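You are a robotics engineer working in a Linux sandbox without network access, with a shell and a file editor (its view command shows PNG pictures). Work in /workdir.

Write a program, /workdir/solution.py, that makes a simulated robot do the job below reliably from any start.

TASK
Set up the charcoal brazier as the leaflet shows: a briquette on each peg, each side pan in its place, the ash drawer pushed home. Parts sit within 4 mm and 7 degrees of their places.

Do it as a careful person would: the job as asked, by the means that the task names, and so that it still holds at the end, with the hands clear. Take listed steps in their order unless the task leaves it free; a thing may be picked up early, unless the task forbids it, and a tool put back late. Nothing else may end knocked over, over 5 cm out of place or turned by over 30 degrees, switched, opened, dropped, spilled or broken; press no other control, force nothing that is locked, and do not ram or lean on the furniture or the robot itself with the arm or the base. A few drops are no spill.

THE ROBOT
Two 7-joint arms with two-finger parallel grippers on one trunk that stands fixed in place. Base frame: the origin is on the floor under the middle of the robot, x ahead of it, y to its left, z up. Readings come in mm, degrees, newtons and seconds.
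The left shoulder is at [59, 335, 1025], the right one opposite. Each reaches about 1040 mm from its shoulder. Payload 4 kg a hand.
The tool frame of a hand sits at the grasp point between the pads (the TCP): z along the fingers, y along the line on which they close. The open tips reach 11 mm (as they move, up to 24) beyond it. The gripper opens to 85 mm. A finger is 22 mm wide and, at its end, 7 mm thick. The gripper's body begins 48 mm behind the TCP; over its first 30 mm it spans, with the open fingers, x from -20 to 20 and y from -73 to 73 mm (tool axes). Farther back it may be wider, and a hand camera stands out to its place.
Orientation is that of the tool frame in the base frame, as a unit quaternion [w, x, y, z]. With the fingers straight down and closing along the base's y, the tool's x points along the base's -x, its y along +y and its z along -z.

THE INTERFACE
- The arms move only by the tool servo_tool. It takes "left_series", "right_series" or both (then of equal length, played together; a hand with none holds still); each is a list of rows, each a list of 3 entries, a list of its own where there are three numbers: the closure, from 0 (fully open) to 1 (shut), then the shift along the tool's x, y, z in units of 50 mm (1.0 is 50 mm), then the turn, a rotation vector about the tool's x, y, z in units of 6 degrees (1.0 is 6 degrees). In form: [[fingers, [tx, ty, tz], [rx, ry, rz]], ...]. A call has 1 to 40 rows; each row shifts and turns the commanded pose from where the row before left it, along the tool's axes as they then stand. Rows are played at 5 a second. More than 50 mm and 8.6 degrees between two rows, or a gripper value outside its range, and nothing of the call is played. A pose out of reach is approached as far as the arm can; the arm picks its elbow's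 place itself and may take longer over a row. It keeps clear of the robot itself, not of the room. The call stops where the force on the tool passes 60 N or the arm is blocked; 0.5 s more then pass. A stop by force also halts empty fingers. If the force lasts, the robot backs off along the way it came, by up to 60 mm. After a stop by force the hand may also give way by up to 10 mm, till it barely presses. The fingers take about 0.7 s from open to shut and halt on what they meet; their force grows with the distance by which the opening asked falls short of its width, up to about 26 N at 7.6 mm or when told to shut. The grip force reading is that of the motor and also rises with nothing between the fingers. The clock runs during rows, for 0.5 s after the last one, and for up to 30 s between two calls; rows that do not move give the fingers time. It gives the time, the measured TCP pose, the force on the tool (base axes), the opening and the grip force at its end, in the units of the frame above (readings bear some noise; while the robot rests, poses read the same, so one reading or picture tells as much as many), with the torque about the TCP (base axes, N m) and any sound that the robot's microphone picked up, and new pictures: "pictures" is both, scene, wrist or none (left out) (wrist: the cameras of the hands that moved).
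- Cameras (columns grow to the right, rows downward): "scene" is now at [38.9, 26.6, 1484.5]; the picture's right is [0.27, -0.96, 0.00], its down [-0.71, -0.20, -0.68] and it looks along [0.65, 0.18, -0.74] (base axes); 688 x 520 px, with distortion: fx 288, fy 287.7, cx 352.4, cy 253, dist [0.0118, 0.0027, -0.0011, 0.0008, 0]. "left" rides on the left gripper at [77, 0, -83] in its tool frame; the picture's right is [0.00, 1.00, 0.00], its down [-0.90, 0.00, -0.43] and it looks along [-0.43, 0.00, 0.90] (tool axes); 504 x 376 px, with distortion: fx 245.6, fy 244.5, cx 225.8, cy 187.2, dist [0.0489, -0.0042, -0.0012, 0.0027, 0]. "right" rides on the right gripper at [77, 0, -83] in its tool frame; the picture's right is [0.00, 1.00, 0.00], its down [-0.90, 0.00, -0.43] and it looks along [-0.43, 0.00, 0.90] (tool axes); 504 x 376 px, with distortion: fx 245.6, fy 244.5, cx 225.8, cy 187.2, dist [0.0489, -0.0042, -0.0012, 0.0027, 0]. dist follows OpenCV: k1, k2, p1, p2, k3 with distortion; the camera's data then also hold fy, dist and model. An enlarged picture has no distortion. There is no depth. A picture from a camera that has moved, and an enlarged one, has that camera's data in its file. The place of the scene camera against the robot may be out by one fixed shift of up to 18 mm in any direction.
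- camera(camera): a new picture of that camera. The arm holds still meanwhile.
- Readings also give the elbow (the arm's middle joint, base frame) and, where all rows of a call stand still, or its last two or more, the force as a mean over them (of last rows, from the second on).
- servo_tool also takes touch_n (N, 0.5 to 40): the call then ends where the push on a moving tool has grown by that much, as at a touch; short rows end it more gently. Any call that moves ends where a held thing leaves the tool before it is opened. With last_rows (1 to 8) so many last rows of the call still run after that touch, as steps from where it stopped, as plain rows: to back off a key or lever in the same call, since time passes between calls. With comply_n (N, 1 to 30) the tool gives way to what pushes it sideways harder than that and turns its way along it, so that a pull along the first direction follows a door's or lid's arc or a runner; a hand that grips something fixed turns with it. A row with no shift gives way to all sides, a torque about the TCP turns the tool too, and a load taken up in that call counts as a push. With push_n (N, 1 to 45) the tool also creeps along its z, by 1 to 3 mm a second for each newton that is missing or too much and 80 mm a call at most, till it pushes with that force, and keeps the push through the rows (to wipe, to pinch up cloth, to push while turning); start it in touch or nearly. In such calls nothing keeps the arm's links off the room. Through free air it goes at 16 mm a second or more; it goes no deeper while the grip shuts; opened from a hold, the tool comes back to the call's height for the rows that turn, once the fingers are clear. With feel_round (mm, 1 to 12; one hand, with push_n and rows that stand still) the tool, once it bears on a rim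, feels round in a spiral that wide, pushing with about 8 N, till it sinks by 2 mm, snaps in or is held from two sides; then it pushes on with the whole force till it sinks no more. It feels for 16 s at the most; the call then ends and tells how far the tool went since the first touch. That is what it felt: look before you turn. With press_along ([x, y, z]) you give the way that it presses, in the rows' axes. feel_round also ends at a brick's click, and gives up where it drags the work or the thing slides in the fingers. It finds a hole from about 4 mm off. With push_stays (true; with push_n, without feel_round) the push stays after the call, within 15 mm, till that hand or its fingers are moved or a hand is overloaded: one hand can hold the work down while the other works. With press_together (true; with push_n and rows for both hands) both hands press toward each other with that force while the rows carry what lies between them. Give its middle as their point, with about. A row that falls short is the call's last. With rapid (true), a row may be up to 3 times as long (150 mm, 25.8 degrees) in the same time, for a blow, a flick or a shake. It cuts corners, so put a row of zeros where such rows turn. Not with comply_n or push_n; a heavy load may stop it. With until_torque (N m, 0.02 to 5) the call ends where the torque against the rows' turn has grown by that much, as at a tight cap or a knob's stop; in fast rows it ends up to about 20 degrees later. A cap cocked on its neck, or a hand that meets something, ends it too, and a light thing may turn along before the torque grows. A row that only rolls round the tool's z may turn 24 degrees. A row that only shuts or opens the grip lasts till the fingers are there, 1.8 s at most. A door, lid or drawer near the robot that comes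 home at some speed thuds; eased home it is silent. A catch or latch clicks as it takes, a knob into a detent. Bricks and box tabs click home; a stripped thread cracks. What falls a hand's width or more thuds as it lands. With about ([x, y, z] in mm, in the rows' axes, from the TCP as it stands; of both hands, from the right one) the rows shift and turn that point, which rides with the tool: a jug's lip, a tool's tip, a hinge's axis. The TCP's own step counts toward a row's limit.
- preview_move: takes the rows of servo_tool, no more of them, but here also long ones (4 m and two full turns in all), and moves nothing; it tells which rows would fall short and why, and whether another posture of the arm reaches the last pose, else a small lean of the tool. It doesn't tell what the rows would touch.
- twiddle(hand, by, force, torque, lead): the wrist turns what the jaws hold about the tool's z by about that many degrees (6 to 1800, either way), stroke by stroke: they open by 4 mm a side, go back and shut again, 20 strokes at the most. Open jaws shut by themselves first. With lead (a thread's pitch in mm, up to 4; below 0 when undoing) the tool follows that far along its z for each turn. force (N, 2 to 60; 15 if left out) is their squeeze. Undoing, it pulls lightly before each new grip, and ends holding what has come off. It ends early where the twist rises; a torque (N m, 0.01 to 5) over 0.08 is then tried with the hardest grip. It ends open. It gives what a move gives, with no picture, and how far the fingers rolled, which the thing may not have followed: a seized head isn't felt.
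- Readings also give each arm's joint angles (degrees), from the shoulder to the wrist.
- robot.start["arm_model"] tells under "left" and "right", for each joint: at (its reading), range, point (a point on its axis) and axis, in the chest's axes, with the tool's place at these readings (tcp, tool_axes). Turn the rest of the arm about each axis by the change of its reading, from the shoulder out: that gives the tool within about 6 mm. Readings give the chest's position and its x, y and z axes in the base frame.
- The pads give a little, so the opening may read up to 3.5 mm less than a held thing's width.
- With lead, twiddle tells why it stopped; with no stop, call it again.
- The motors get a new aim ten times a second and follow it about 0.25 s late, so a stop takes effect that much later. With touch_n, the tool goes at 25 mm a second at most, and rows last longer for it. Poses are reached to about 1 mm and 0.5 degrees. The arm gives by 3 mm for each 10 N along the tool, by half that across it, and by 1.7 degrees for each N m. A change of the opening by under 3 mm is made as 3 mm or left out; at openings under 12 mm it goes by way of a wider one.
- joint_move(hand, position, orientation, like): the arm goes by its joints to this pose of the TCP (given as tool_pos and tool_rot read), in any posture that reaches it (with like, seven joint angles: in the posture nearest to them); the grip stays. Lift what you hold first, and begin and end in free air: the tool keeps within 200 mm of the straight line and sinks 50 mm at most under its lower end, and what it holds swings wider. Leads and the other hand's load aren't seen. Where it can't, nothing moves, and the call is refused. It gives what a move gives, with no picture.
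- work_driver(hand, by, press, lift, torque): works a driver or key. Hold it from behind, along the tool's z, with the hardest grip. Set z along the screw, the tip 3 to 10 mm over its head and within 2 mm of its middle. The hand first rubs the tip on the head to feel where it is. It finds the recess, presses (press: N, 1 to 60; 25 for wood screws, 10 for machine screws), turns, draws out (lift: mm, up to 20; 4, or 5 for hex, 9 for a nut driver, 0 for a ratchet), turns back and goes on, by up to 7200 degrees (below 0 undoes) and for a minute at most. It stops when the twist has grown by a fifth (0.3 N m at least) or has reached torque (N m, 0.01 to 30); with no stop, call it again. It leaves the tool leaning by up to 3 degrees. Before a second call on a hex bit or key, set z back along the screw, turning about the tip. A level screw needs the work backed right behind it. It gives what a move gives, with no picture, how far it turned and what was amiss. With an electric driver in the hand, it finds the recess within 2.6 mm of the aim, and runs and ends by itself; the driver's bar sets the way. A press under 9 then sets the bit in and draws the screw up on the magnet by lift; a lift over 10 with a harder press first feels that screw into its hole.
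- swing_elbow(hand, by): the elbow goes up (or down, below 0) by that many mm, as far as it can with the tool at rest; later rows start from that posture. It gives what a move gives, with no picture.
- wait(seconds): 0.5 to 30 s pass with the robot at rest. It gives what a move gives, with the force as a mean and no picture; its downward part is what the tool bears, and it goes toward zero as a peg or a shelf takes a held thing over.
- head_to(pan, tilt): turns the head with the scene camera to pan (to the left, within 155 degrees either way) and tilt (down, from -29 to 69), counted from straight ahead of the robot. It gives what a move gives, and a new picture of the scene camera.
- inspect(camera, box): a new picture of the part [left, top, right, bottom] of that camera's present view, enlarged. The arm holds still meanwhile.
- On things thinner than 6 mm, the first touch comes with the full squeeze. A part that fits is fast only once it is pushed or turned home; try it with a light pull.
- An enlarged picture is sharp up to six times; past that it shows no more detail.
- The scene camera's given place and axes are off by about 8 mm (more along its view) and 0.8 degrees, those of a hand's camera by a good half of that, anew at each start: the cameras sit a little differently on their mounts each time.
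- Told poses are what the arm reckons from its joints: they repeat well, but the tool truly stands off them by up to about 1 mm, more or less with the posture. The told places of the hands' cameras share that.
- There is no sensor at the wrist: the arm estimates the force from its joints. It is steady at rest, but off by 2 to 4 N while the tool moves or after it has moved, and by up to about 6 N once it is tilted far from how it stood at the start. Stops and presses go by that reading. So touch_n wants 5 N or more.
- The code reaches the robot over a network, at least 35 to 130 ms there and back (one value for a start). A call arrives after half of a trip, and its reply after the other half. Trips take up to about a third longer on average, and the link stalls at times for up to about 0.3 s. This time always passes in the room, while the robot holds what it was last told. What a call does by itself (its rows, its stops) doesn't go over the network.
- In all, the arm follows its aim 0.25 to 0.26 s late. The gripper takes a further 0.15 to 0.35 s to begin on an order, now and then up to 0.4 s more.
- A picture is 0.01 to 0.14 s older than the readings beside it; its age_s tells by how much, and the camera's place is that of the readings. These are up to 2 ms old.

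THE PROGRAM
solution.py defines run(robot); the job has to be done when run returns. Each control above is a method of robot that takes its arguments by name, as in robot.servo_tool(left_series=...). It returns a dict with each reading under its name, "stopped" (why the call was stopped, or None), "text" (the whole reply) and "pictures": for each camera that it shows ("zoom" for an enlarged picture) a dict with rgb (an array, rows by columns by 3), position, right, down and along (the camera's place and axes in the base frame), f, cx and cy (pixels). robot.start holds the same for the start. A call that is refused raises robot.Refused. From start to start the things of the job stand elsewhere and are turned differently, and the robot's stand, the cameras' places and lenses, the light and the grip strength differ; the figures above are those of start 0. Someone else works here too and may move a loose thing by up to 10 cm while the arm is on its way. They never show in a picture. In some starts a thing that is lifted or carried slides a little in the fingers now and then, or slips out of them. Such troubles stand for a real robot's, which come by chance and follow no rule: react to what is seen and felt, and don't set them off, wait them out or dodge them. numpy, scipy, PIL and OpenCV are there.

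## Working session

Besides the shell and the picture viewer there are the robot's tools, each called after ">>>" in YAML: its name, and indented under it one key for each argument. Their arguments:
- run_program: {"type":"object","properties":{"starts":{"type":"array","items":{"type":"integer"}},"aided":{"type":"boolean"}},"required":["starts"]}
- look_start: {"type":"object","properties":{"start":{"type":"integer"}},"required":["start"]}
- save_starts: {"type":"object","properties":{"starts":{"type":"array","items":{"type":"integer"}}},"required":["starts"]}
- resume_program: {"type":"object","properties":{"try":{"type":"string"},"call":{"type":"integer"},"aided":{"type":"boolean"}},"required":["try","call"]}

Start 0 reads:
t: 0.0
left_tool_pos: [431.7, 158.2, 1121.3]
left_tool_rot: [0.0, 0.0, 1.0, 0.0]
left_ft_force: [-0.1, -0.1, 0.2]
left_ft_torque: [0.0, -0.01, 0.0]
left_finger_gap: 85.2
left_grip_force: 0.1
left_joint angles: [-6.5, 17.9, -44.7, 76.6, 12.5, 90.5, 143.4]
left_elbow: [183.1, 350.8, 1426.9]
right_tool_pos: [405.1, -218.0, 1091.1]
right_tool_rot: [0.0, 0.0, 1.0, 0.0]
right_ft_force: [0.0, 0.0, 0.0]
right_ft_torque: [0.01, -0.01, 0.0]
right_finger_gap: 85.2
right_grip_force: 0.1
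right_joint angles: [-36.3, 19.8, -74.4, 89.2, 19.1, 85.5, 141.3]
right_elbow: [164.0, -418.9, 1423.1]
chest position: [0.1, -0.0, 1024.9]
chest axes: [[1.0, -0.0002, 0.0], [0.0002, 1.0, 0.0], [0.0, 0.0, 1.0]]
head pan, tilt: [15.7, 47.4]
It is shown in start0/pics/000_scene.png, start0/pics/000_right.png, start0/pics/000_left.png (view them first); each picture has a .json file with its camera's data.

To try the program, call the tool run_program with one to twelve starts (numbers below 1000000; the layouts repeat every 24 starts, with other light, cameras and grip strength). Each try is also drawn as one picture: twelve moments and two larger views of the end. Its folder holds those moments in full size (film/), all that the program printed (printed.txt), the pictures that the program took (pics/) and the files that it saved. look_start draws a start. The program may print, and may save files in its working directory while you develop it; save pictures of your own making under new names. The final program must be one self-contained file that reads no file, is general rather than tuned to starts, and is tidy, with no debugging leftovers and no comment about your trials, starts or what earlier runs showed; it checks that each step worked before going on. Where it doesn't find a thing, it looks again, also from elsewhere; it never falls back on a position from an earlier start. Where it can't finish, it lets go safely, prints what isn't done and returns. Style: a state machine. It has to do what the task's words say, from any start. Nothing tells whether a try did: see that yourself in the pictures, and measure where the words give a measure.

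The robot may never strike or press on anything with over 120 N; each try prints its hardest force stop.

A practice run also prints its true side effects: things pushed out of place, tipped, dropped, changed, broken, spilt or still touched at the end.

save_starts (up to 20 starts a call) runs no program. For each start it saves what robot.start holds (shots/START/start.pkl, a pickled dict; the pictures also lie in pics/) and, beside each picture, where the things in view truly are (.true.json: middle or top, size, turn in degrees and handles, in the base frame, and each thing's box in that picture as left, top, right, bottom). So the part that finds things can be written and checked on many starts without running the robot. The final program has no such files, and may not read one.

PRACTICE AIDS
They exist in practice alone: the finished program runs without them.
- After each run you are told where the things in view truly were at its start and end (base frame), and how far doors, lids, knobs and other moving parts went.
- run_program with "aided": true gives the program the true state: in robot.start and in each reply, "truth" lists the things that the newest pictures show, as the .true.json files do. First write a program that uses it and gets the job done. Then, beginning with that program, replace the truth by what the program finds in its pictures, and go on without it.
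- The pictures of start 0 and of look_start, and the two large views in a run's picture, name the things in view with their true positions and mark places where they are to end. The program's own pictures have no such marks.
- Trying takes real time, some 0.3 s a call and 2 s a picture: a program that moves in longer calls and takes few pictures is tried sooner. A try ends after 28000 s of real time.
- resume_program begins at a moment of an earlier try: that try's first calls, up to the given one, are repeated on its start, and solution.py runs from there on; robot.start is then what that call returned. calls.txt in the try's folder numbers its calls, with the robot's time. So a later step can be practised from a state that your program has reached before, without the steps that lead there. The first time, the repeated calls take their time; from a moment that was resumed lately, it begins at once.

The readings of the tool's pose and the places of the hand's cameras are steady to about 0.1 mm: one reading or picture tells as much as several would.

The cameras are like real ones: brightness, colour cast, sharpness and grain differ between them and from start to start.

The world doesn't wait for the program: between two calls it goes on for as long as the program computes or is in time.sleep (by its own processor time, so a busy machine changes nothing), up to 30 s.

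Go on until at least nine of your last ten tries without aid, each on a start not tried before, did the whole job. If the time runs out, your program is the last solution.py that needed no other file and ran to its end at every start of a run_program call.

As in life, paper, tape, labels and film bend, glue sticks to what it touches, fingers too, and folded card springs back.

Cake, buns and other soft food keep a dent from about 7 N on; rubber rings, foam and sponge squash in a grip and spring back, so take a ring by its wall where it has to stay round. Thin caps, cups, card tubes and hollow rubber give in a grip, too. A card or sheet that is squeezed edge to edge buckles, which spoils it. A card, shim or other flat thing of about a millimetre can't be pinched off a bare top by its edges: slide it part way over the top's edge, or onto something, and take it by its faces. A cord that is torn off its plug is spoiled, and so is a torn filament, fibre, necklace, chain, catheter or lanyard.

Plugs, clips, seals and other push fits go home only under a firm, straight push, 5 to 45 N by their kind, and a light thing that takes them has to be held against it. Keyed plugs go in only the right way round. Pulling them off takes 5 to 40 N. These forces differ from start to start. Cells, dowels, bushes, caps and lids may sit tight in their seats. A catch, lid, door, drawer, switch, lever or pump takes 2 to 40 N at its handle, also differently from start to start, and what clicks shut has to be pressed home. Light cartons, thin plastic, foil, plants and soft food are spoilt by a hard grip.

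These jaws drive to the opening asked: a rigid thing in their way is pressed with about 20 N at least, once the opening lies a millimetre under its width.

```bash
cd /workdir; ls -laR . | head -50; cat start0/pics/*.json; nproc; python3 -c "import cv2, scipy, numpy; print(cv2.__version__, scipy.__version__, numpy.__version__)"
```

```text
.:
total 16
drwxr-xr-x  4 agent agent 4096 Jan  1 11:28 .
drwxr-xr-x 22 root  root  4096 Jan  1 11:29 ..
drwxr-xr-x  2 agent agent 4096 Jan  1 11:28 pics
drwxr-xr-x  3 agent agent 4096 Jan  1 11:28 start0

./pics:
total 8
drwxr-xr-x 2 agent agent 4096 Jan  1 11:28 .
drwxr-xr-x 4 agent agent 4096 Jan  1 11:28 ..

./start0:
total 12
drwxr-xr-x 3 agent agent 4096 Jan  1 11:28 .
drwxr-xr-x 4 agent agent 4096 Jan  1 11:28 ..
drwxr-xr-x 2 agent agent 4096 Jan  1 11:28 pics

./start0/pics:
total 972
drwxr-xr-x 2 agent agent   4096 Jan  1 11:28 .
drwxr-xr-x 3 agent agent   4096 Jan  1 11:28 ..
-rw-r--r-- 1 agent agent    271 Jan  1  1970 000_left.json
-rw-r--r-- 1 agent agent 261830 Jan  1  1970 000_left.png
-rw-r--r-- 1 agent agent    273 Jan  1  1970 000_right.json
-rw-r--r-- 1 agent agent 238433 Jan  1  1970 000_right.png
-rw-r--r-- 1 agent agent    269 Jan  1  1970 000_scene.json
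-rw-r--r-- 1 agent agent 467809 Jan  1  1970 000_scene.png
{"position": [354.2, 157.7, 1204.6], "right": [-0.0011, 1.0, 0.0006], "down": [0.9031, 0.0008, 0.4295], "along": [0.4295, 0.001, -0.9031], "f": 245.6, "cx": 225.8, "cy": 187.2, "fy": 244.5, "dist": [0.0489, -0.0042, -0.0012, 0.0027, 0], "model": "radial", "age_s": 0.045}{"position": [329.1, -218.1, 1174.7], "right": [-0.0011, 1.0, 0.0005], "down": [0.9028, 0.0007, 0.4299], "along": [0.4299, 0.0009, -0.9028], "f": 245.6, "cx": 225.8, "cy": 187.2, "fy": 244.5, "dist": [0.0489, -0.0042, -0.0012, 0.0027, 0], "model": "radial", "age_s": 0.032}{"position": [38.9, 26.6, 1484.5], "right": [0.2696, -0.963, 0.0], "down": [-0.7087, -0.1984, -0.677], "along": [0.6519, 0.1825, -0.736], "f": 288.0, "cx": 352.4, "cy": 253.0, "fy": 287.7, "dist": [0.0118, 0.0027, -0.0011, 0.0008, 0], "model": "radial", "age_s": 0.041}2
4.12.0 1.16.1 2.3.5
```

View /workdir/start0/pics/000_scene.png

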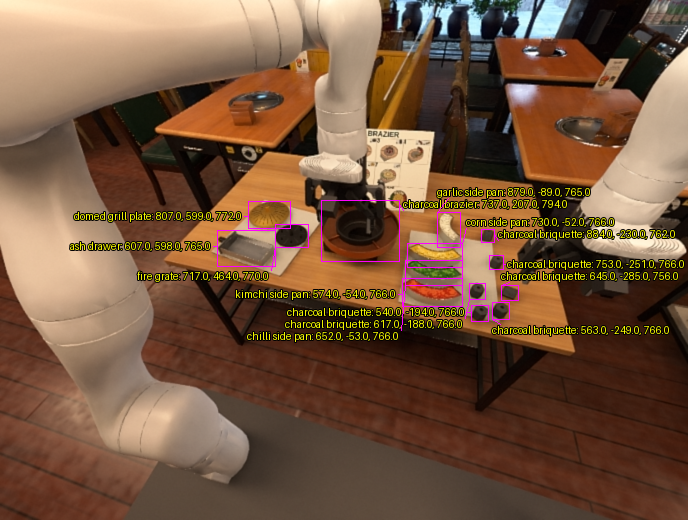

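View /workdir/start0/pics/000_right.png

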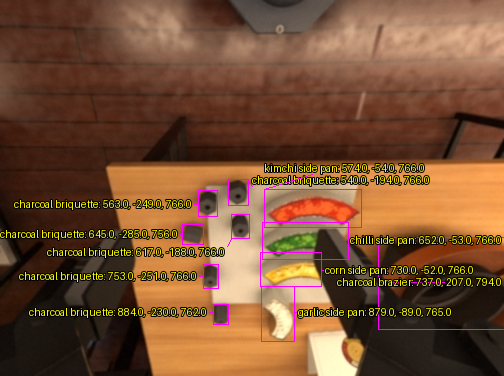

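View /workdir/start0/pics/000_left.png

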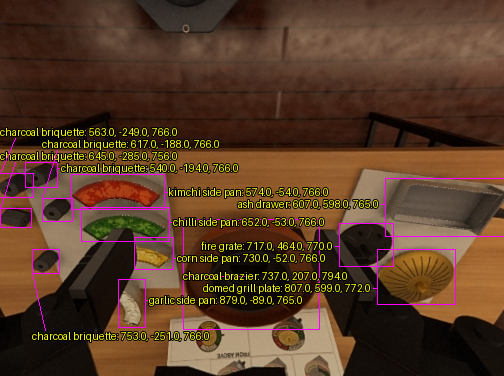

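>>> save_starts:
  starts: [0,1,2,3,4,5,6,7,8,9,10,11,12,13,14,15,16,17,18,19]

```text
shots/0: start.pkl, pics/000_scene.true.json, pics/000_right.true.json, pics/000_left.true.json
shots/1: start.pkl, pics/000_scene.true.json, pics/000_right.true.json, pics/000_left.true.json
shots/2: start.pkl, pics/000_scene.true.json, pics/000_right.true.json, pics/000_left.true.json
shots/3: start.pkl, pics/000_scene.true.json, pics/000_right.true.json, pics/000_left.true.json
shots/4: start.pkl, pics/000_scene.true.json, pics/000_right.true.json, pics/000_left.true.json
shots/5: start.pkl, pics/000_scene.true.json, pics/000_right.true.json, pics/000_left.true.json
shots/6: start.pkl, pics/000_scene.true.json, pics/000_right.true.json, pics/000_left.true.json
shots/7: start.pkl, pics/000_scene.true.json, pics/000_right.true.json, pics/000_left.true.json
shots/8: start.pkl, pics/000_scene.true.json, pics/000_right.true.json, pics/000_left.true.json
shots/9: start.pkl, pics/000_scene.true.json, pics/000_right.true.json, pics/000_left.true.json
shots/10: start.pkl, pics/000_scene.true.json, pics/000_right.true.json, pics/000_left.true.json
shots/11: start.pkl, pics/000_scene.true.json, pics/000_right.true.json, pics/000_left.true.json
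shots/12: start.pkl, pics/000_scene.true.json, pics/000_right.true.json, pics/000_left.true.json
shots/13: start.pkl, pics/000_scene.true.json, pics/000_right.true.json, pics/000_left.true.json
shots/14: start.pkl, pics/000_scene.true.json, pics/000_right.true.json, pics/000_left.true.json
shots/15: start.pkl, pics/000_scene.true.json, pics/000_right.true.json, pics/000_left.true.json
shots/16: start.pkl, pics/000_scene.true.json, pics/000_right.true.json, pics/000_left.true.json
shots/17: start.pkl, pics/000_scene.true.json, pics/000_right.true.json, pics/000_left.true.json
shots/18: start.pkl, pics/000_scene.true.json, pics/000_right.true.json, pics/000_left.true.json
shots/19: start.pkl, pics/000_scene.true.json, pics/000_right.true.json, pics/000_left.true.json
```

>>> save_starts:
  starts: [20,21,22,23]

```text
shots/20: start.pkl, pics/000_scene.true.json, pics/000_right.true.json, pics/000_left.true.json
shots/21: start.pkl, pics/000_scene.true.json, pics/000_right.true.json, pics/000_left.true.json
shots/22: start.pkl, pics/000_scene.true.json, pics/000_right.true.json, pics/000_left.true.json
shots/23: start.pkl, pics/000_scene.true.json, pics/000_right.true.json, pics/000_left.true.json
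```

```bash
cd /workdir; ls -R shots/0; cat shots/0/pics/000_scene.true.json; echo; python3 -c "
import pickle
d=pickle.load(open('shots/0/start.pkl','rb'))
for k,v in d.items():
    if k=='pictures':
        for c,p in v.items(): print(c,{a:(b if a!='rgb' else b.shape) for a,b in p.items()})
    else: print(k,':',v)
"
```

```text
shots/0:
pics
start.pkl

shots/0/pics:
000_left.json
000_left.png
000_left.true.json
000_right.json
000_right.png
000_right.true.json
000_scene.json
000_scene.png
000_scene.true.json
{"time_s": 0.0, "things": [{"name": "charcoal brazier", "centre": [737.0, 207.0, 794.0], "size": [263.0, 263.0, 108.0], "yaw": -90.0, "tilt": 0, "foot_top_z": [740.0, 848.0], "box": [321, 200, 399, 261]}, {"name": "ash drawer", "centre": [607.0, 598.0, 765.0], "size": [208.0, 96.0, 35.0], "yaw": -98.0, "tilt": 0, "foot_top_z": [748.0, 783.0], "box": [217, 230, 275, 266]}, {"name": "fire grate", "centre": [717.0, 464.0, 770.0], "size": [120.0, 120.0, 44.0], "yaw": -98.0, "tilt": 0, "foot_top_z": [748.0, 792.0], "box": [275, 224, 308, 247]}, {"name": "charcoal briquette", "centre": [540.0, -194.0, 766.0], "size": [32.0, 37.0, 36.0], "yaw": 82.0, "tilt": 0, "foot_top_z": [748.0, 784.0], "box": [471, 305, 488, 321]}, {"name": "charcoal briquette", "centre": [645.0, -285.0, 756.0], "size": [32.0, 37.0, 36.0], "yaw": -102.0, "tilt": 90, "foot_top_z": [740.0, 772.0], "box": [501, 285, 518, 300]}, {"name": "charcoal briquette", "centre": [617.0, -188.0, 766.0], "size": [32.0, 37.0, 36.0], "yaw": -69.0, "tilt": 0, "foot_top_z": [748.0, 784.0], "box": [469, 283, 485, 299]}, {"name": "charcoal briquette", "centre": [563.0, -249.0, 766.0], "size": [32.0, 37.0, 36.0], "yaw": 90.0, "tilt": 0, "foot_top_z": [748.0, 784.0], "box": [492, 302, 509, 319]}, {"name": "charcoal briquette",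 "centre": [753.0, -251.0, 766.0], "size": [32.0, 37.0, 36.0], "yaw": -33.0, "tilt": 0, "foot_top_z": [748.0, 784.0], "box": [489, 255, 503, 269]}, {"name": "charcoal briquette", "centre": [884.0, -230.0, 762.0], "size": [32.0, 37.0, 36.0], "yaw": 2.0, "tilt": 16, "foot_top_z": [740.0, 783.0], "box": [481, 229, 494, 242]}, {"name": "corn side pan", "centre": [730.0, -52.0, 766.0], "size": [173.0, 64.0, 36.0], "yaw": -89.0, "tilt": 0, "foot_top_z": [748.0, 784.0], "box": [407, 243, 462, 267]}, {"name": "kimchi side pan", "centre": [574.0, -54.0, 766.0], "size": [173.0, 64.0, 36.0], "yaw": -89.0, "tilt": 0, "foot_top_z": [748.0, 784.0], "box": [402, 278, 462, 306]}, {"name": "garlic side pan", "centre": [879.0, -89.0, 765.0], "size": [173.0, 64.0, 36.0], "yaw": -168.0, "tilt": 5, "foot_top_z": [739.0, 790.0], "box": [437, 212, 460, 247]}, {"name": "chilli side pan", "centre": [652.0, -53.0, 766.0], "size": [173.0, 64.0, 36.0], "yaw": -89.0, "tilt": 0, "foot_top_z": [748.0, 784.0], "box": [405, 260, 462, 285]}, {"name": "domed grill plate", "centre": [807.0, 599.0, 772.0], "size": [162.0, 162.0, 49.0], "yaw": -98.0, "tilt": 0, "foot_top_z": [748.0, 797.0], "box": [248, 201, 290, 228]}]}
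stopped : None
text : t: 0.0
left_tool_pos: [431.7, 158.2, 1121.3]
left_tool_rot: [0.0, 0.0, 1.0, 0.0]
left_ft_force: [-0.1, -0.1, 0.2]
left_ft_torque: [0.0, -0.01, 0.0]
left_finger_gap: 85.2
left_grip_force: 0.1
left_joint angles: [-6.5, 17.9, -44.7, 76.6, 12.5, 90.5, 143.4]
left_elbow: [183.1, 350.8, 1426.9]
right_tool_pos: [405.1, -218.0, 1091.1]
right_tool_rot: [0.0, 0.0, 1.0, 0.0]
right_ft_force: [0.0, 0.0, 0.0]
right_ft_torque: [0.01, -0.01, 0.0]
right_finger_gap: 85.2
right_grip_force: 0.1
right_joint angles: [-36.3, 19.8, -74.4, 89.2, 19.1, 85.5, 141.3]
right_elbow: [164.0, -418.9, 1423.1]
chest position: [0.1, -0.0, 1024.9]
chest axes: [[1.0, -0.0002, 0.0], [0.0002, 1.0, 0.0], [0.0, 0.0, 1.0]]
head pan, tilt: [15.7, 47.4]
t : 0.0
left_tool_pos : [431.7, 158.2, 1121.3]
left_tool_rot : [0.0, 0.0, 1.0, 0.0]
left_ft_force : [-0.1, -0.1, 0.2]
left_ft_torque : [0.0, -0.01, 0.0]
left_finger_gap : 85.2
left_grip_force : 0.1
left_joint angles : [-6.5, 17.9, -44.7, 76.6, 12.5, 90.5, 143.4]
left_elbow : [183.1, 350.8, 1426.9]
right_tool_pos : [405.1, -218.0, 1091.1]
right_tool_rot : [0.0, 0.0, 1.0, 0.0]
right_ft_force : [0.0, 0.0, 0.0]
right_ft_torque : [0.01, -0.01, 0.0]
right_finger_gap : 85.2
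right_grip_force : 0.1
right_joint angles : [-36.3, 19.8, -74.4, 89.2, 19.1, 85.5, 141.3]
right_elbow : [164.0, -418.9, 1423.1]
chest position : [0.1, -0.0, 1024.9]
chest axes : [[1.0, -0.0002, 0.0], [0.0002, 1.0, 0.0], [0.0, 0.0, 1.0]]
head pan, tilt : [15.7, 47.4]
scene {'position': array([  38.9,   26.6, 1484.5]), 'right': array([ 0.2696, -0.963 ,  0.    ]), 'down': array([-0.7087, -0.1984, -0.677 ]), 'along': array([ 0.6519,  0.1825, -0.736 ]), 'f': 288.0, 'cx': 352.4, 'cy': 253.0, 'fy': 287.7, 'dist': array([ 0.0118,  0.0027, -0.0011,  0.0008,  0.    ]), 'model': 'radial', 'age_s': 0.041, 'rgb': (520, 688, 3)}
right {'position': array([ 329.1, -218.1, 1174.7]), 'right': array([-1.1e-03,  1.0e+00,  5.0e-04]), 'down': array([9.028e-01, 7.000e-04, 4.299e-01]), 'along': array([ 4.299e-01,  9.000e-04, -9.028e-01]), 'f': 245.6, 'cx': 225.8, 'cy': 187.2, 'fy': 244.5, 'dist': array([ 0.0489, -0.0042, -0.0012,  0.0027,  0.    ]), 'model': 'radial', 'age_s': 0.032, 'rgb': (376, 504, 3)}
left {'position': array([ 354.2,  157.7, 1204.6]), 'right': array([-1.1e-03,  1.0e+00,  6.0e-04]), 'down': array([9.031e-01, 8.000e-04, 4.295e-01]), 'along': array([ 0.4295,  0.001 , -0.9031]), 'f': 245.6, 'cx': 225.8, 'cy': 187.2, 'fy': 244.5, 'dist': array([ 0.0489, -0.0042, -0.0012,  0.0027,  0.    ]), 'model': 'radial', 'age_s': 0.045, 'rgb': (376, 504, 3)}
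arm_model : {'left': {'at': [-6.53, 17.86, -44.69, 76.6, 12.45, 90.48, 143.37], 'range': [[-175.0, 175.0], [-126.0, 126.0], [-175.0, 175.0], [2.0, 145.0], [-175.0, 175.0], [-117.0, 117.0], [-175.0, 175.0]], 'point': [[60.0, 330.0, -128.4], [59.4, 335.3, 0.0], [122.8, 349.0, 200.2], [183.1, 351.4, 401.9], [346.7, 222.0, 405.0], [431.6, 158.7, 405.9], [431.5, 158.5, 238.5]], 'axis': [[0.0, 0.0, -1.0], [-0.1138, 0.9935, 0.0], [0.3047, 0.0349, 0.9518], [0.5841, 0.7825, -0.2157], [0.8024, -0.5967, 0.0085], [0.5967, 0.8025, -0.0001], [0.0, -0.0001, -1.0]], 'slides': [False, False, False, False, False, False, False], 'tcp': [431.5, 158.5, 96.4], 'tool_axes': [[-1.0, 0.0002, 0.0], [0.0002, 1.0, -0.0001], [0.0, -0.0001, -1.0]]}, 'right': {'at': [-36.32, 19.81, -74.43, 89.19, 19.11, 85.52, 141.26], 'range': [[-175.0, 175.0], [-126.0, 126.0], [-175.0, 175.0], [2.0, 145.0], [-175.0, 175.0], [-117.0, 117.0], [-175.0, 175.0]], 'point': [[60.0, -330.0, -128.4], [56.8, -334.3, 0.0], [110.5, -381.7, 197.9], [164.3, -419.1, 397.9], [322.8, -284.3, 383.8], [405.1, -218.1, 375.6], [405.0, -218.0, 208.2]], 'axis': [[0.0, 0.0, 1.0], [0.5923, 0.8057, 0.0], [-0.273, 0.2007, -0.9408], [-0.5712, 0.7531, 0.3264], [-0.7779, -0.6236, 0.0777], [-0.6255, 0.7802, 0.0], [-0.0004, -0.0003, 1.0]], 'slides': [False, False, False, False, False, False, False], 'tcp': [405.1, -217.9, 66.1], 'tool_axes': [[-1.0, 0.0003, -0.0004], [0.0003, 1.0, 0.0003], [0.0004, 0.0003, -1.0]]}}
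```

```bash
cd /workdir; cat > dump.py <<'E'
import json,glob,pickle
for s in range(24):
    d=pickle.load(open(f'shots/{s}/start.pkl','rb'))
    seen={}
    for c in ['scene','left','right']:
        for t in json.load(open(f'shots/{s}/pics/000_{c}.true.json'))['things']:
            seen[(t['name'],tuple(t['centre']))]=t
    print('---',s,d['left_tool_pos'],d['right_tool_pos'],d['chest position'],d['head pan, tilt'])
    for k,t in sorted(seen.items()):
        print('  ',t['name'],t['centre'],t['size'],t['yaw'],t['tilt'],t['foot_top_z'],{a:b for a,b in t.items() if a not in('name','centre','size','yaw','tilt','foot_top_z','box')} or '')
E
python3 dump.py | head -200
python3 -c "
from PIL import Image
for g in range(4):
    im=Image.new('RGB',(688*3,520*2))
    for i in range(6):
        im.paste(Image.open(f'shots/{g*6+i}/pics/000_scene.png'),(688*(i%3),520*(i//3)))
    im.save(f'm{g}.png')
"
```

```text
--- 0 [431.7, 158.2, 1121.3] [405.1, -218.0, 1091.1] [0.1, -0.0, 1024.9] [15.7, 47.4]
   ash drawer [607.0, 598.0, 765.0] [208.0, 96.0, 35.0] -98.0 0 [748.0, 783.0] 
   charcoal brazier [737.0, 207.0, 794.0] [263.0, 263.0, 108.0] -90.0 0 [740.0, 848.0] 
   charcoal briquette [540.0, -194.0, 766.0] [32.0, 37.0, 36.0] 82.0 0 [748.0, 784.0] 
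   charcoal briquette [563.0, -249.0, 766.0] [32.0, 37.0, 36.0] 90.0 0 [748.0, 784.0] 
   charcoal briquette [617.0, -188.0, 766.0] [32.0, 37.0, 36.0] -69.0 0 [748.0, 784.0] 
   charcoal briquette [645.0, -285.0, 756.0] [32.0, 37.0, 36.0] -102.0 90 [740.0, 772.0] 
   charcoal briquette [753.0, -251.0, 766.0] [32.0, 37.0, 36.0] -33.0 0 [748.0, 784.0] 
   charcoal briquette [884.0, -230.0, 762.0] [32.0, 37.0, 36.0] 2.0 16 [740.0, 783.0] 
   chilli side pan [652.0, -53.0, 766.0] [173.0, 64.0, 36.0] -89.0 0 [748.0, 784.0] 
   corn side pan [730.0, -52.0, 766.0] [173.0, 64.0, 36.0] -89.0 0 [748.0, 784.0] 
   domed grill plate [807.0, 599.0, 772.0] [162.0, 162.0, 49.0] -98.0 0 [748.0, 797.0] 
   fire grate [717.0, 464.0, 770.0] [120.0, 120.0, 44.0] -98.0 0 [748.0, 792.0] 
   garlic side pan [879.0, -89.0, 765.0] [173.0, 64.0, 36.0] -168.0 5 [739.0, 790.0] 
   kimchi side pan [574.0, -54.0, 766.0] [173.0, 64.0, 36.0] -89.0 0 [748.0, 784.0] 
--- 1 [438.3, 607.0, 1035.6] [375.5, 23.2, 1046.8] [0.0, 0.0, 1024.8] [62.3, 48.0]
   ash drawer [37.0, 856.0, 765.0] [208.0, 96.0, 35.0] 131.0 0 [748.0, 783.0] 
   charcoal brazier [429.0, 662.0, 794.0] [263.0, 263.0, 108.0] -46.0 0 [740.0, 848.0] 
   charcoal brazier leaflet [651.0, 934.0, 873.0] [420.0, 193.0, 265.0] -39.0 0 [740.0, 1005.0] 
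   charcoal briquette [594.0, 283.0, 766.0] [32.0, 37.0, 36.0] -45.0 0 [748.0, 784.0] 
   charcoal briquette [672.0, 361.0, 766.0] [32.0, 37.0, 36.0] -23.0 0 [748.0, 784.0] 
   charcoal briquette [684.0, 251.0, 762.0] [32.0, 37.0, 36.0] 40.0 16 [740.0, 785.0] 
   charcoal briquette [729.0, 300.0, 763.0] [32.0, 37.0, 36.0] -143.0 17 [739.0, 786.0] 
   charcoal briquette [802.0, 444.0, 766.0] [32.0, 37.0, 36.0] -98.0 0 [748.0, 784.0] 
   charcoal briquette [899.0, 546.0, 758.0] [32.0, 37.0, 36.0] 113.0 0 [740.0, 776.0] 
   chilli side pan [567.0, 440.0, 766.0] [173.0, 64.0, 36.0] -45.0 0 [748.0, 784.0] 
   corn side pan [622.0, 495.0, 766.0] [173.0, 64.0, 36.0] -45.0 0 [748.0, 784.0] 
   domed grill plate [203.0, 1005.0, 772.0] [162.0, 162.0, 49.0] -45.0 0 [748.0, 797.0] 
   fire grate [256.0, 851.0, 770.0] [120.0, 120.0, 44.0] -45.0 0 [748.0, 792.0] 
   garlic side pan [718.0, 592.0, 766.0] [173.0, 64.0, 36.0] 129.0 16 [737.0, 794.0] 
   kimchi side pan [512.0, 385.0, 766.0] [173.0, 64.0, 36.0] -45.0 0 [748.0, 784.0] 
   pan board [639.0, 433.0, 744.0] [290.0, 330.0, 8.0] -45.0 0 [740.0, 748.0] 
--- 2 [375.3, 502.2, 1138.0] [374.4, 33.1, 1007.8] [-0.1, 0.0, 1024.9] [55.7, 55.8]
   ash drawer [115.0, 731.0, 765.0] [208.0, 96.0, 35.0] -45.0 0 [748.0, 783.0] 
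   charcoal brazier [437.0, 582.0, 794.0] [263.0, 263.0, 108.0] 44.0 0 [740.0, 848.0] 
   charcoal briquette [577.0, 195.0, 766.0] [32.0, 37.0, 36.0] 157.0 0 [748.0, 784.0] 
   charcoal briquette [648.0, 173.0, 766.0] [32.0, 37.0, 36.0] -94.0 0 [748.0, 784.0] 
   charcoal briquette [708.0, 289.0, 766.0] [32.0, 37.0, 36.0] -47.0 0 [748.0, 784.0] 
   charcoal briquette [767.0, 264.0, 762.0] [32.0, 37.0, 36.0] 39.0 16 [739.0, 785.0] 
   charcoal briquette [822.0, 376.0, 766.0] [32.0, 37.0, 36.0] -152.0 0 [748.0, 784.0] 
   charcoal briquette [914.0, 453.0, 758.0] [32.0, 37.0, 36.0] 132.0 0 [740.0, 776.0] 
   chilli side pan [567.0, 369.0, 766.0] [173.0, 64.0, 36.0] -45.0 0 [748.0, 784.0] 
   corn side pan [622.0, 425.0, 766.0] [173.0, 64.0, 36.0] -45.0 0 [748.0, 784.0] 
   domed grill plate [159.0, 950.0, 771.0] [162.0, 162.0, 49.0] -52.0 5 [738.0, 804.0] 
   fire grate [289.0, 736.0, 770.0] [120.0, 120.0, 44.0] -45.0 0 [748.0, 792.0] 
   garlic side pan [677.0, 480.0, 766.0] [173.0, 64.0, 36.0] -45.0 0 [748.0, 784.0] 
   kimchi side pan [512.0, 314.0, 766.0] [173.0, 64.0, 36.0] -45.0 0 [748.0, 784.0] 
--- 3 [428.9, 166.0, 1099.2] [471.0, -271.5, 1083.9] [-0.0, -0.0, 1025.0] [16.3, 45.0]
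   ash drawer [593.0, 500.0, 765.0] [208.0, 96.0, 35.0] -90.0 0 [748.0, 783.0] 
   charcoal brazier [650.0, 163.0, 794.0] [263.0, 263.0, 108.0] 90.0 0 [740.0, 848.0] 
   charcoal briquette [532.0, -287.0, 763.0] [32.0, 37.0, 36.0] 103.0 20 [739.0, 788.0] 
   charcoal briquette [603.0, -220.0, 766.0] [32.0, 37.0, 36.0] 141.0 0 [748.0, 784.0] 
   charcoal briquette [641.0, -303.0, 763.0] [32.0, 37.0, 36.0] -45.0 18 [738.0, 787.0] 
   charcoal briquette [713.0, -233.0, 766.0] [32.0, 37.0, 36.0] -95.0 0 [748.0, 784.0] 
   charcoal briquette [769.0, -314.0, 758.0] [32.0, 37.0, 36.0] 171.0 0 [740.0, 776.0] 
   charcoal briquette [977.0, -277.0, 758.0] [32.0, 37.0, 36.0] -2.0 0 [740.0, 776.0] 
   chilli side pan [662.0, -90.0, 766.0] [173.0, 64.0, 36.0] -90.0 0 [748.0, 784.0] 
   corn side pan [740.0, -90.0, 766.0] [173.0, 64.0, 36.0] -90.0 0 [748.0, 784.0] 
   domed grill plate [773.0, 624.0, 771.0] [162.0, 162.0, 49.0] 45.0 6 [736.0, 807.0] 
   fire grate [720.0, 382.0, 770.0] [120.0, 120.0, 44.0] -90.0 0 [748.0, 792.0] 
   garlic side pan [818.0, -90.0, 766.0] [173.0, 64.0, 36.0] -90.0 0 [748.0, 784.0] 
   kimchi side pan [584.0, -90.0, 766.0] [173.0, 64.0, 36.0] -90.0 0 [748.0, 784.0] 
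   pan board [708.0, -145.0, 744.0] [290.0, 330.0, 8.0] -90.0 0 [740.0, 748.0] 
--- 4 [426.0, 173.3, 1135.1] [501.4, -210.2, 1042.2] [0.1, -0.2, 1024.7] [16.4, 49.0]
   ash drawer [560.0, 586.0, 765.0] [208.0, 96.0, 35.0] 89.0 0 [748.0, 783.0] 
   charcoal brazier [691.0, 157.0, 794.0] [263.0, 263.0, 108.0] -93.0 0 [740.0, 848.0] 
   charcoal briquette [570.0, -220.0, 766.0] [32.0, 37.0, 36.0] -90.0 0 [748.0, 784.0] 
   charcoal briquette [588.0, -280.0, 766.0] [32.0, 37.0, 36.0] -27.0 0 [748.0, 784.0] 
   charcoal briquette [680.0, -220.0, 766.0] [32.0, 37.0, 36.0] -68.0 0 [748.0, 784.0] 
   charcoal briquette [711.0, -302.0, 763.0] [32.0, 37.0, 36.0] -75.0 20 [739.0, 787.0] 
   charcoal briquette [890.0, -299.0, 758.0] [32.0, 37.0, 36.0] -127.0 0 [740.0, 776.0] 
   charcoal briquette [924.0, -43.0, 758.0] [32.0, 37.0, 36.0] -73.0 0 [740.0, 776.0] 
   chilli side pan [662.0, -90.0, 766.0] [173.0, 64.0, 36.0] -90.0 0 [748.0, 784.0] 
   corn side pan [740.0, -90.0, 766.0] [173.0, 64.0, 36.0] -90.0 0 [748.0, 784.0] 
   domed grill plate [866.0, 612.0, 772.0] [162.0, 162.0, 49.0] -105.0 6 [737.0, 807.0] 
   fire grate [719.0, 408.0, 770.0] [120.0, 120.0, 44.0] -86.0 0 [748.0, 792.0] 
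   garlic side pan [923.0, -143.0, 763.0] [173.0, 64.0, 36.0] 177.0 3 [740.0, 786.0] 
   kimchi side pan [584.0, -90.0, 766.0] [173.0, 64.0, 36.0] -90.0 0 [748.0, 784.0] 
   pan board [708.0, -145.0, 744.0] [290.0, 330.0, 8.0] -90.0 0 [740.0, 748.0] 
--- 5 [376.1, -12.2, 1054.3] [322.4, -497.2, 1029.3] [0.1, -0.2, 1024.9] [-31.6, 48.0]
   ash drawer [940.0, -9.0, 765.0] [208.0, 96.0, 35.0] 45.0 4 [740.0, 791.0] 
   charcoal brazier [667.0, -371.0, 794.0] [263.0, 263.0, 108.0] -133.0 0 [740.0, 848.0] 
   charcoal briquette [267.0, -615.0, 764.0] [32.0, 37.0, 36.0] -43.0 26 [740.0, 788.0] 
   charcoal briquette [275.0, -503.0, 766.0] [32.0, 37.0, 36.0] 13.0 0 [748.0, 784.0] 
   charcoal briquette [313.0, -665.0, 763.0] [32.0, 37.0, 36.0] 63.0 19 [739.0, 786.0] 
   charcoal briquette [353.0, -589.0, 766.0] [32.0, 37.0, 36.0] -112.0 0 [748.0, 784.0] 
   charcoal briquette [448.0, -747.0, 766.0] [32.0, 37.0, 36.0] -43.0 0 [748.0, 784.0] 
   charcoal briquette [546.0, -806.0, 758.0] [32.0, 37.0, 36.0] -47.0 0 [740.0, 776.0] 
   chilli side pan [431.0, -483.0, 766.0] [173.0, 64.0, 36.0] -134.0 0 [748.0, 784.0] 
   corn side pan [487.0, -537.0, 766.0] [173.0, 64.0, 36.0] -134.0 0 [748.0, 784.0] 
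   domed grill plate [1047.0, -154.0, 772.0] [162.0, 162.0, 49.0] -133.0 0 [748.0, 797.0] 
   fire grate [823.0, -203.0, 770.0] [120.0, 120.0, 44.0] -118.0 0 [748.0, 792.0] 
   garlic side pan [590.0, -643.0, 764.0] [173.0, 64.0, 36.0] -139.0 10 [739.0, 788.0] 
   kimchi side pan [375.0, -429.0, 766.0] [173.0, 64.0, 36.0] -134.0 0 [748.0, 784.0] 
   pan board [426.0, -554.0, 744.0] [290.0, 330.0, 8.0] -134.0 0 [740.0, 748.0] 
--- 6 [436.2, 145.3, 1103.8] [450.8, -304.1, 1045.9] [0.0, -0.0, 1024.6] [12.0, 49.3]
   ash drawer [577.0, 521.0, 765.0] [208.0, 96.0, 35.0] -91.0 0 [748.0, 783.0] 
   charcoal brazier [718.0, 160.0, 794.0] [263.0, 263.0, 108.0] -90.0 0 [740.0, 848.0] 
   charcoal briquette [536.0, -290.0, 763.0] [32.0, 37.0, 36.0] 58.0 22 [738.0, 789.0] 
   charcoal briquette [625.0, -265.0, 766.0] [32.0, 37.0, 36.0] -79.0 0 [748.0, 784.0] 
   charcoal briquette [690.0, -306.0, 762.0] [32.0, 37.0, 36.0] -22.0 17 [738.0, 786.0] 
   charcoal briquette [699.0, -233.0, 766.0] [32.0, 37.0, 36.0] -108.0 0 [748.0, 784.0] 
   charcoal briquette [872.0, -34.0, 766.0] [32.0, 37.0, 36.0] 91.0 0 [748.0, 784.0] 
   charcoal briquette [922.0, -301.0, 758.0] [32.0, 37.0, 36.0] -54.0 0 [740.0, 776.0] 
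   chilli side pan [662.0, -90.0, 766.0] [173.0, 64.0, 36.0] -90.0 0 [748.0, 784.0] 
   corn side pan [740.0, -90.0, 766.0] [173.0, 64.0, 36.0] -90.0 0 [748.0, 784.0] 
   domed grill plate [783.0, 614.0, 772.0] [162.0, 162.0, 49.0] 61.0 0 [748.0, 797.0] 
   fire grate [702.0, 401.0, 770.0] [120.0, 120.0, 44.0] -91.0 0 [748.0, 792.0] 
   garlic side pan [885.0, -120.0, 765.0] [173.0, 64.0, 36.0] 11.0 5 [739.0, 791.0] 
   kimchi side pan [584.0, -90.0, 766.0] [173.0, 64.0, 36.0] -90.0 0 [748.0, 784.0] 
   pan board [708.0, -145.0, 744.0] [290.0, 330.0, 8.0] -90.0 0 [740.0, 748.0] 
--- 7 [543.0, -25.1, 1098.9] [363.3, -522.5, 1125.0] [-0.0, 0.0, 1024.8] [-31.9, 48.3]
   ash drawer [732.0, -107.0, 765.0] [208.0, 96.0, 35.0] 44.0 0 [748.0, 783.0] 
   charcoal brazier [637.0, -414.0, 794.0] [263.0, 263.0, 108.0] -138.0 0 [740.0, 848.0] 
   charcoal briquette [174.0, -603.0, 763.0] [32.0, 37.0, 36.0] 63.0 18 [739.0, 786.0] 
   charcoal briquette [237.0, -565.0, 766.0] [32.0, 37.0, 36.0] 45.0 0 [748.0, 784.0] 
   charcoal briquette [255.0, -629.0, 766.0] [32.0, 37.0, 36.0] -124.0 0 [748.0, 784.0] 
   charcoal briquette [332.0, -644.0, 766.0] [32.0, 37.0, 36.0] -137.0 0 [748.0, 784.0] 
   charcoal briquette [359.0, -723.0, 766.0] [32.0, 37.0, 36.0] -132.0 0 [748.0, 784.0] 
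   charcoal briquette [559.0, -798.0, 758.0] [32.0, 37.0, 36.0] -157.0 0 [740.0, 776.0] 
   chilli side pan [405.0, -532.0, 766.0] [173.0, 64.0, 36.0] -135.0 0 [748.0, 784.0] 
   corn side pan [460.0, -587.0, 766.0] [173.0, 64.0, 36.0] -135.0 0 [748.0, 784.0] 
   domed grill plate [1002.0, -110.0, 771.0] [162.0, 162.0, 49.0] 50.0 5 [738.0, 804.0] 
   fire grate [817.0, -235.0, 770.0] [120.0, 120.0, 44.0] 77.0 0 [748.0, 792.0] 
   garlic side pan [515.0, -642.0, 766.0] [173.0, 64.0, 36.0] -135.0 0 [748.0, 784.0] 
   kimchi side pan [350.0, -477.0, 766.0] [173.0, 64.0, 36.0] -135.0 0 [748.0, 784.0] 
   pan board [398.0, -603.0, 744.0] [290.0, 330.0, 8.0] -135.0 0 [740.0, 748.0] 
--- 8 [445.2, 114.6, 1053.8] [411.9, -205.9, 1095.5] [-0.0, 0.0, 1024.8] [10.5, 48.6]
   ash drawer [593.0, 500.0, 765.0] [208.0, 96.0, 35.0] -90.0 0 [748.0, 783.0] 
   charcoal brazier [677.0, 164.0, 794.0] [263.0, 263.0, 108.0] -86.0 0 [740.0, 848.0] 
   charcoal briquette [542.0, -303.0, 763.0] [32.0, 37.0, 36.0] 158.0 19 [738.0, 787.0] 
   charcoal briquette [570.0, -220.0, 766.0] [32.0, 37.0, 36.0] -90.0 0 [748.0, 784.0] 
   charcoal briquette [617.0, -267.0, 766.0] [32.0, 37.0, 36.0] 0.0 0 [748.0, 784.0] 
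   charcoal briquette [738.0, -250.0, 766.0] [32.0, 37.0, 36.0] -154.0 0 [748.0, 784.0] 
   charcoal briquette [915.0, -15.0, 758.0] [32.0, 37.0, 36.0] -134.0 0 [740.0, 776.0] 
   charcoal briquette [935.0, -313.0, 758.0] [32.0, 37.0, 36.0] -152.0 0 [740.0, 776.0] 
   chilli side pan [662.0, -90.0, 766.0] [173.0, 64.0, 36.0] -90.0 0 [748.0, 784.0] 
   corn side pan [740.0, -90.0, 766.0] [173.0, 64.0, 36.0] -90.0 0 [748.0, 784.0] 
   domed grill plate [810.0, 627.0, 771.0] [162.0, 162.0, 49.0] 123.0 5 [736.0, 806.0] 
   fire grate [720.0, 382.0, 770.0] [120.0, 120.0, 44.0] -90.0 0 [748.0, 792.0] 
   garlic side pan [929.0, -199.0, 763.0] [173.0, 64.0, 36.0] -17.0 3 [739.0, 786.0] 
   kimchi side pan [584.0, -90.0, 766.0] [173.0, 64.0, 36.0] -90.0 0 [748.0, 784.0] 
--- 9 [442.8, 608.2, 1044.5] [371.4, 59.1, 1007.1] [0.1, -0.0, 1024.7] [52.8, 53.8]
   ash drawer [24.0, 937.0, 765.0] [208.0, 96.0, 35.0] -56.0 0 [748.0, 783.0] 
   charcoal brazier [371.0, 736.0, 794.0] [263.0, 263.0, 108.0] -44.0 0 [740.0, 848.0] 
   charcoal briquette [534.0, 319.0, 766.0] [32.0, 37.0, 36.0] -58.0 0 [748.0, 784.0] 
   charcoal briquette [558.0, 382.0, 766.0] [32.0, 37.0, 36.0] 39.0 0 [748.0, 784.0] 
   charcoal briquette [601.0, 432.0, 766.0] [32.0, 37.0, 36.0] -23.0 0 [748.0, 784.0] 
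   charcoal briquette [692.0, 407.0, 763.0] [32.0, 37.0, 36.0] 164.0 19 [739.0, 787.0] 
   charcoal briquette [711.0, 706.0, 758.0] [32.0, 37.0, 36.0] -54.0 0 [740.0, 776.0] 
   charcoal briquette [792.0, 633.0, 758.0] [32.0, 37.0, 36.0] 159.0 0 [740.0, 776.0] 
   chilli side pan [496.0, 511.0, 766.0] [173.0, 64.0, 36.0] -45.0 0 [748.0, 784.0] 
   corn side pan [551.0, 566.0, 766.0] [173.0, 64.0, 36.0] -45.0 0 [748.0, 784.0] 
   domed grill plate [164.0, 1161.0, 772.0] [162.0, 162.0, 49.0] -54.0 0 [748.0, 797.0] 
   fire grate [195.0, 909.0, 770.0] [120.0, 120.0, 44.0] -56.0 0 [748.0, 792.0] 
   garlic side pan [607.0, 621.0, 766.0] [173.0, 64.0, 36.0] -45.0 0 [748.0, 784.0] 
   kimchi side pan [441.0, 456.0, 766.0] [173.0, 64.0, 36.0] -45.0 0 [748.0, 784.0] 
   pan board [568.0, 504.0, 744.0] [290.0, 330.0, 8.0] -45.0 0 [740.0, 748.0] 
--- 10 [543.2, -16.8, 1077.8] [403.1, -480.3, 1114.0] [0.1, 0.2, 1024.8] [-29.2, 49.8]
   ash drawer [849.0, 18.0, 765.0] [208.0, 96.0, 35.0] -145.0 0 [748.0, 783.0] 
   charcoal brazier [636.0, -402.0, 794.0] [263.0, 263.0, 108.0] -138.0 0 [740.0, 848.0] 
   charcoal briquette [160.0, -597.0, 762.0] [32.0, 37.0, 36.0] 7.0 14 [739.0, 785.0] 
   charcoal briquette [254.0, -560.0, 766.0] [32.0, 37.0, 36.0] -105.0 0 [748.0, 784.0] 
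   charcoal briquette [312.0, -642.0, 766.0] [32.0, 37.0, 36.0] -118.0 0 [748.0, 784.0] 
   charcoal briquette [313.0, -713.0, 766.0] [32.0, 37.0, 36.0] -107.0 0 [748.0, 784.0] 
   charcoal briquette [382.0, -726.0, 766.0] [32.0, 37.0, 36.0] -96.0 0 [748.0, 784.0] 
   charcoal briquette [462.0, -881.0, 758.0] [32.0, 37.0, 36.0] 159.0 0 [740.0, 776.0] 
   chilli side pan [401.0, -545.0, 766.0] [173.0, 64.0, 36.0] -140.0 0 [748.0, 784.0] 
   corn side pan [451.0, -605.0, 766.0] [173.0, 64.0, 36.0] -140.0 0 [748.0, 784.0] 
   domed grill plate [973.0, -157.0, 772.0] [162.0, 162.0, 49.0] -129.0 0 [748.0, 797.0] 
   fire grate [826.0, -226.0, 770.0] [120.0, 120.0, 44.0] -129.0 0 [748.0, 792.0] 
   garlic side pan [500.0, -665.0, 766.0] [173.0, 64.0, 36.0] -140.0 0 [748.0, 784.0] 
   kimchi side pan [352.0, -485.0, 766.0] [173.0, 64.0, 36.0] -140.0 0 [748.0, 784.0] 
   pan board [388.0, -615.0, 744.0] [290.0, 330.0, 8.0] -140.0 0 [740.0, 748.0] 
--- 11 [365.5, 89.4, 1136.9] [386.3, -249.1, 1131.9] [-0.0, -0.0, 1024.9] [11.4, 46.8]
   ash drawer [564.0, 489.0, 765.0] [208.0, 96.0, 35.0] -101.0 0 [748.0, 783.0] 
   charcoal brazier [715.0, 160.0, 794.0] [263.0, 263.0, 108.0] -95.0 0 [740.0, 848.0] 
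   charcoal briquette [559.0, -253.0, 766.0] [32.0, 37.0, 36.0] -160.0 0 [748.0, 784.0] 
   charcoal briquette [637.0, -280.0, 766.0] [32.0, 37.0, 36.0] -76.0 0 [748.0, 784.0] 
   charcoal briquette [660.0, -228.0, 766.0] [32.0, 37.0, 36.0] -92.0 0 [748.0, 784.0] 
   charcoal briquette [716.0, -278.0, 766.0] [32.0, 37.0, 36.0] 93.0 0 [748.0, 784.0] 
   charcoal briquette [791.0, -243.0, 766.0] [32.0, 37.0, 36.0] 135.0 0 [748.0, 784.0] 
   charcoal briquette [805.0, -308.0, 763.0] [32.0, 37.0, 36.0] 18.0 20 [738.0, 788.0] 
   chilli side pan [665.0, -104.0, 766.0] [173.0, 64.0, 36.0] -87.0 0 [748.0, 784.0] 
   corn side pan [743.0, -100.0, 766.0] [173.0, 64.0, 36.0] -87.0 0 [748.0, 784.0] 
   domed grill plate [786.0, 602.0, 772.0] [162.0, 162.0, 49.0] -176.0 0 [748.0, 797.0] 
   fire grate [721.0, 411.0, 770.0] [120.0, 120.0, 44.0] -88.0 0 [748.0, 792.0] 
   garlic side pan [821.0, -96.0, 766.0] [173.0, 64.0, 36.0] -87.0 0 [748.0, 784.0] 
   kimchi side pan [587.0, -108.0, 766.0] [173.0, 64.0, 36.0] -87.0 0 [748.0, 784.0] 
--- 12 [453.0, -77.1, 1052.5] [210.8, -781.1, 1036.5] [0.1, -0.1, 1024.8] [-36.2, 47.7]
   ash drawer [832.0, -88.0, 765.0] [208.0, 96.0, 35.0] -140.0 0 [748.0, 783.0] 
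   charcoal brazier [663.0, -439.0, 794.0] [263.0, 263.0, 108.0] -135.0 0 [740.0, 848.0] 
   charcoal briquette [223.0, -631.0, 766.0] [32.0, 37.0, 36.0] 161.0 0 [748.0, 784.0] 
   charcoal briquette [270.0, -705.0, 762.0] [32.0, 37.0, 36.0] 158.0 17 [738.0, 786.0] 
   charcoal briquette [361.0, -672.0, 766.0] [32.0, 37.0, 36.0] -113.0 0 [748.0, 784.0] 
   charcoal briquette [368.0, -742.0, 766.0] [32.0, 37.0, 36.0] -102.0 0 [748.0, 784.0] 
   charcoal briquette [439.0, -749.0, 766.0] [32.0, 37.0, 36.0] -91.0 0 [748.0, 784.0] 
   charcoal briquette [603.0, -834.0, 758.0] [32.0, 37.0, 36.0] -84.0 0 [740.0, 776.0] 
   chilli side pan [440.0, -567.0, 766.0] [173.0, 64.0, 36.0] -135.0 0 [748.0, 784.0] 
   corn side pan [495.0, -622.0, 766.0] [173.0, 64.0, 36.0] -135.0 0 [748.0, 784.0] 
```

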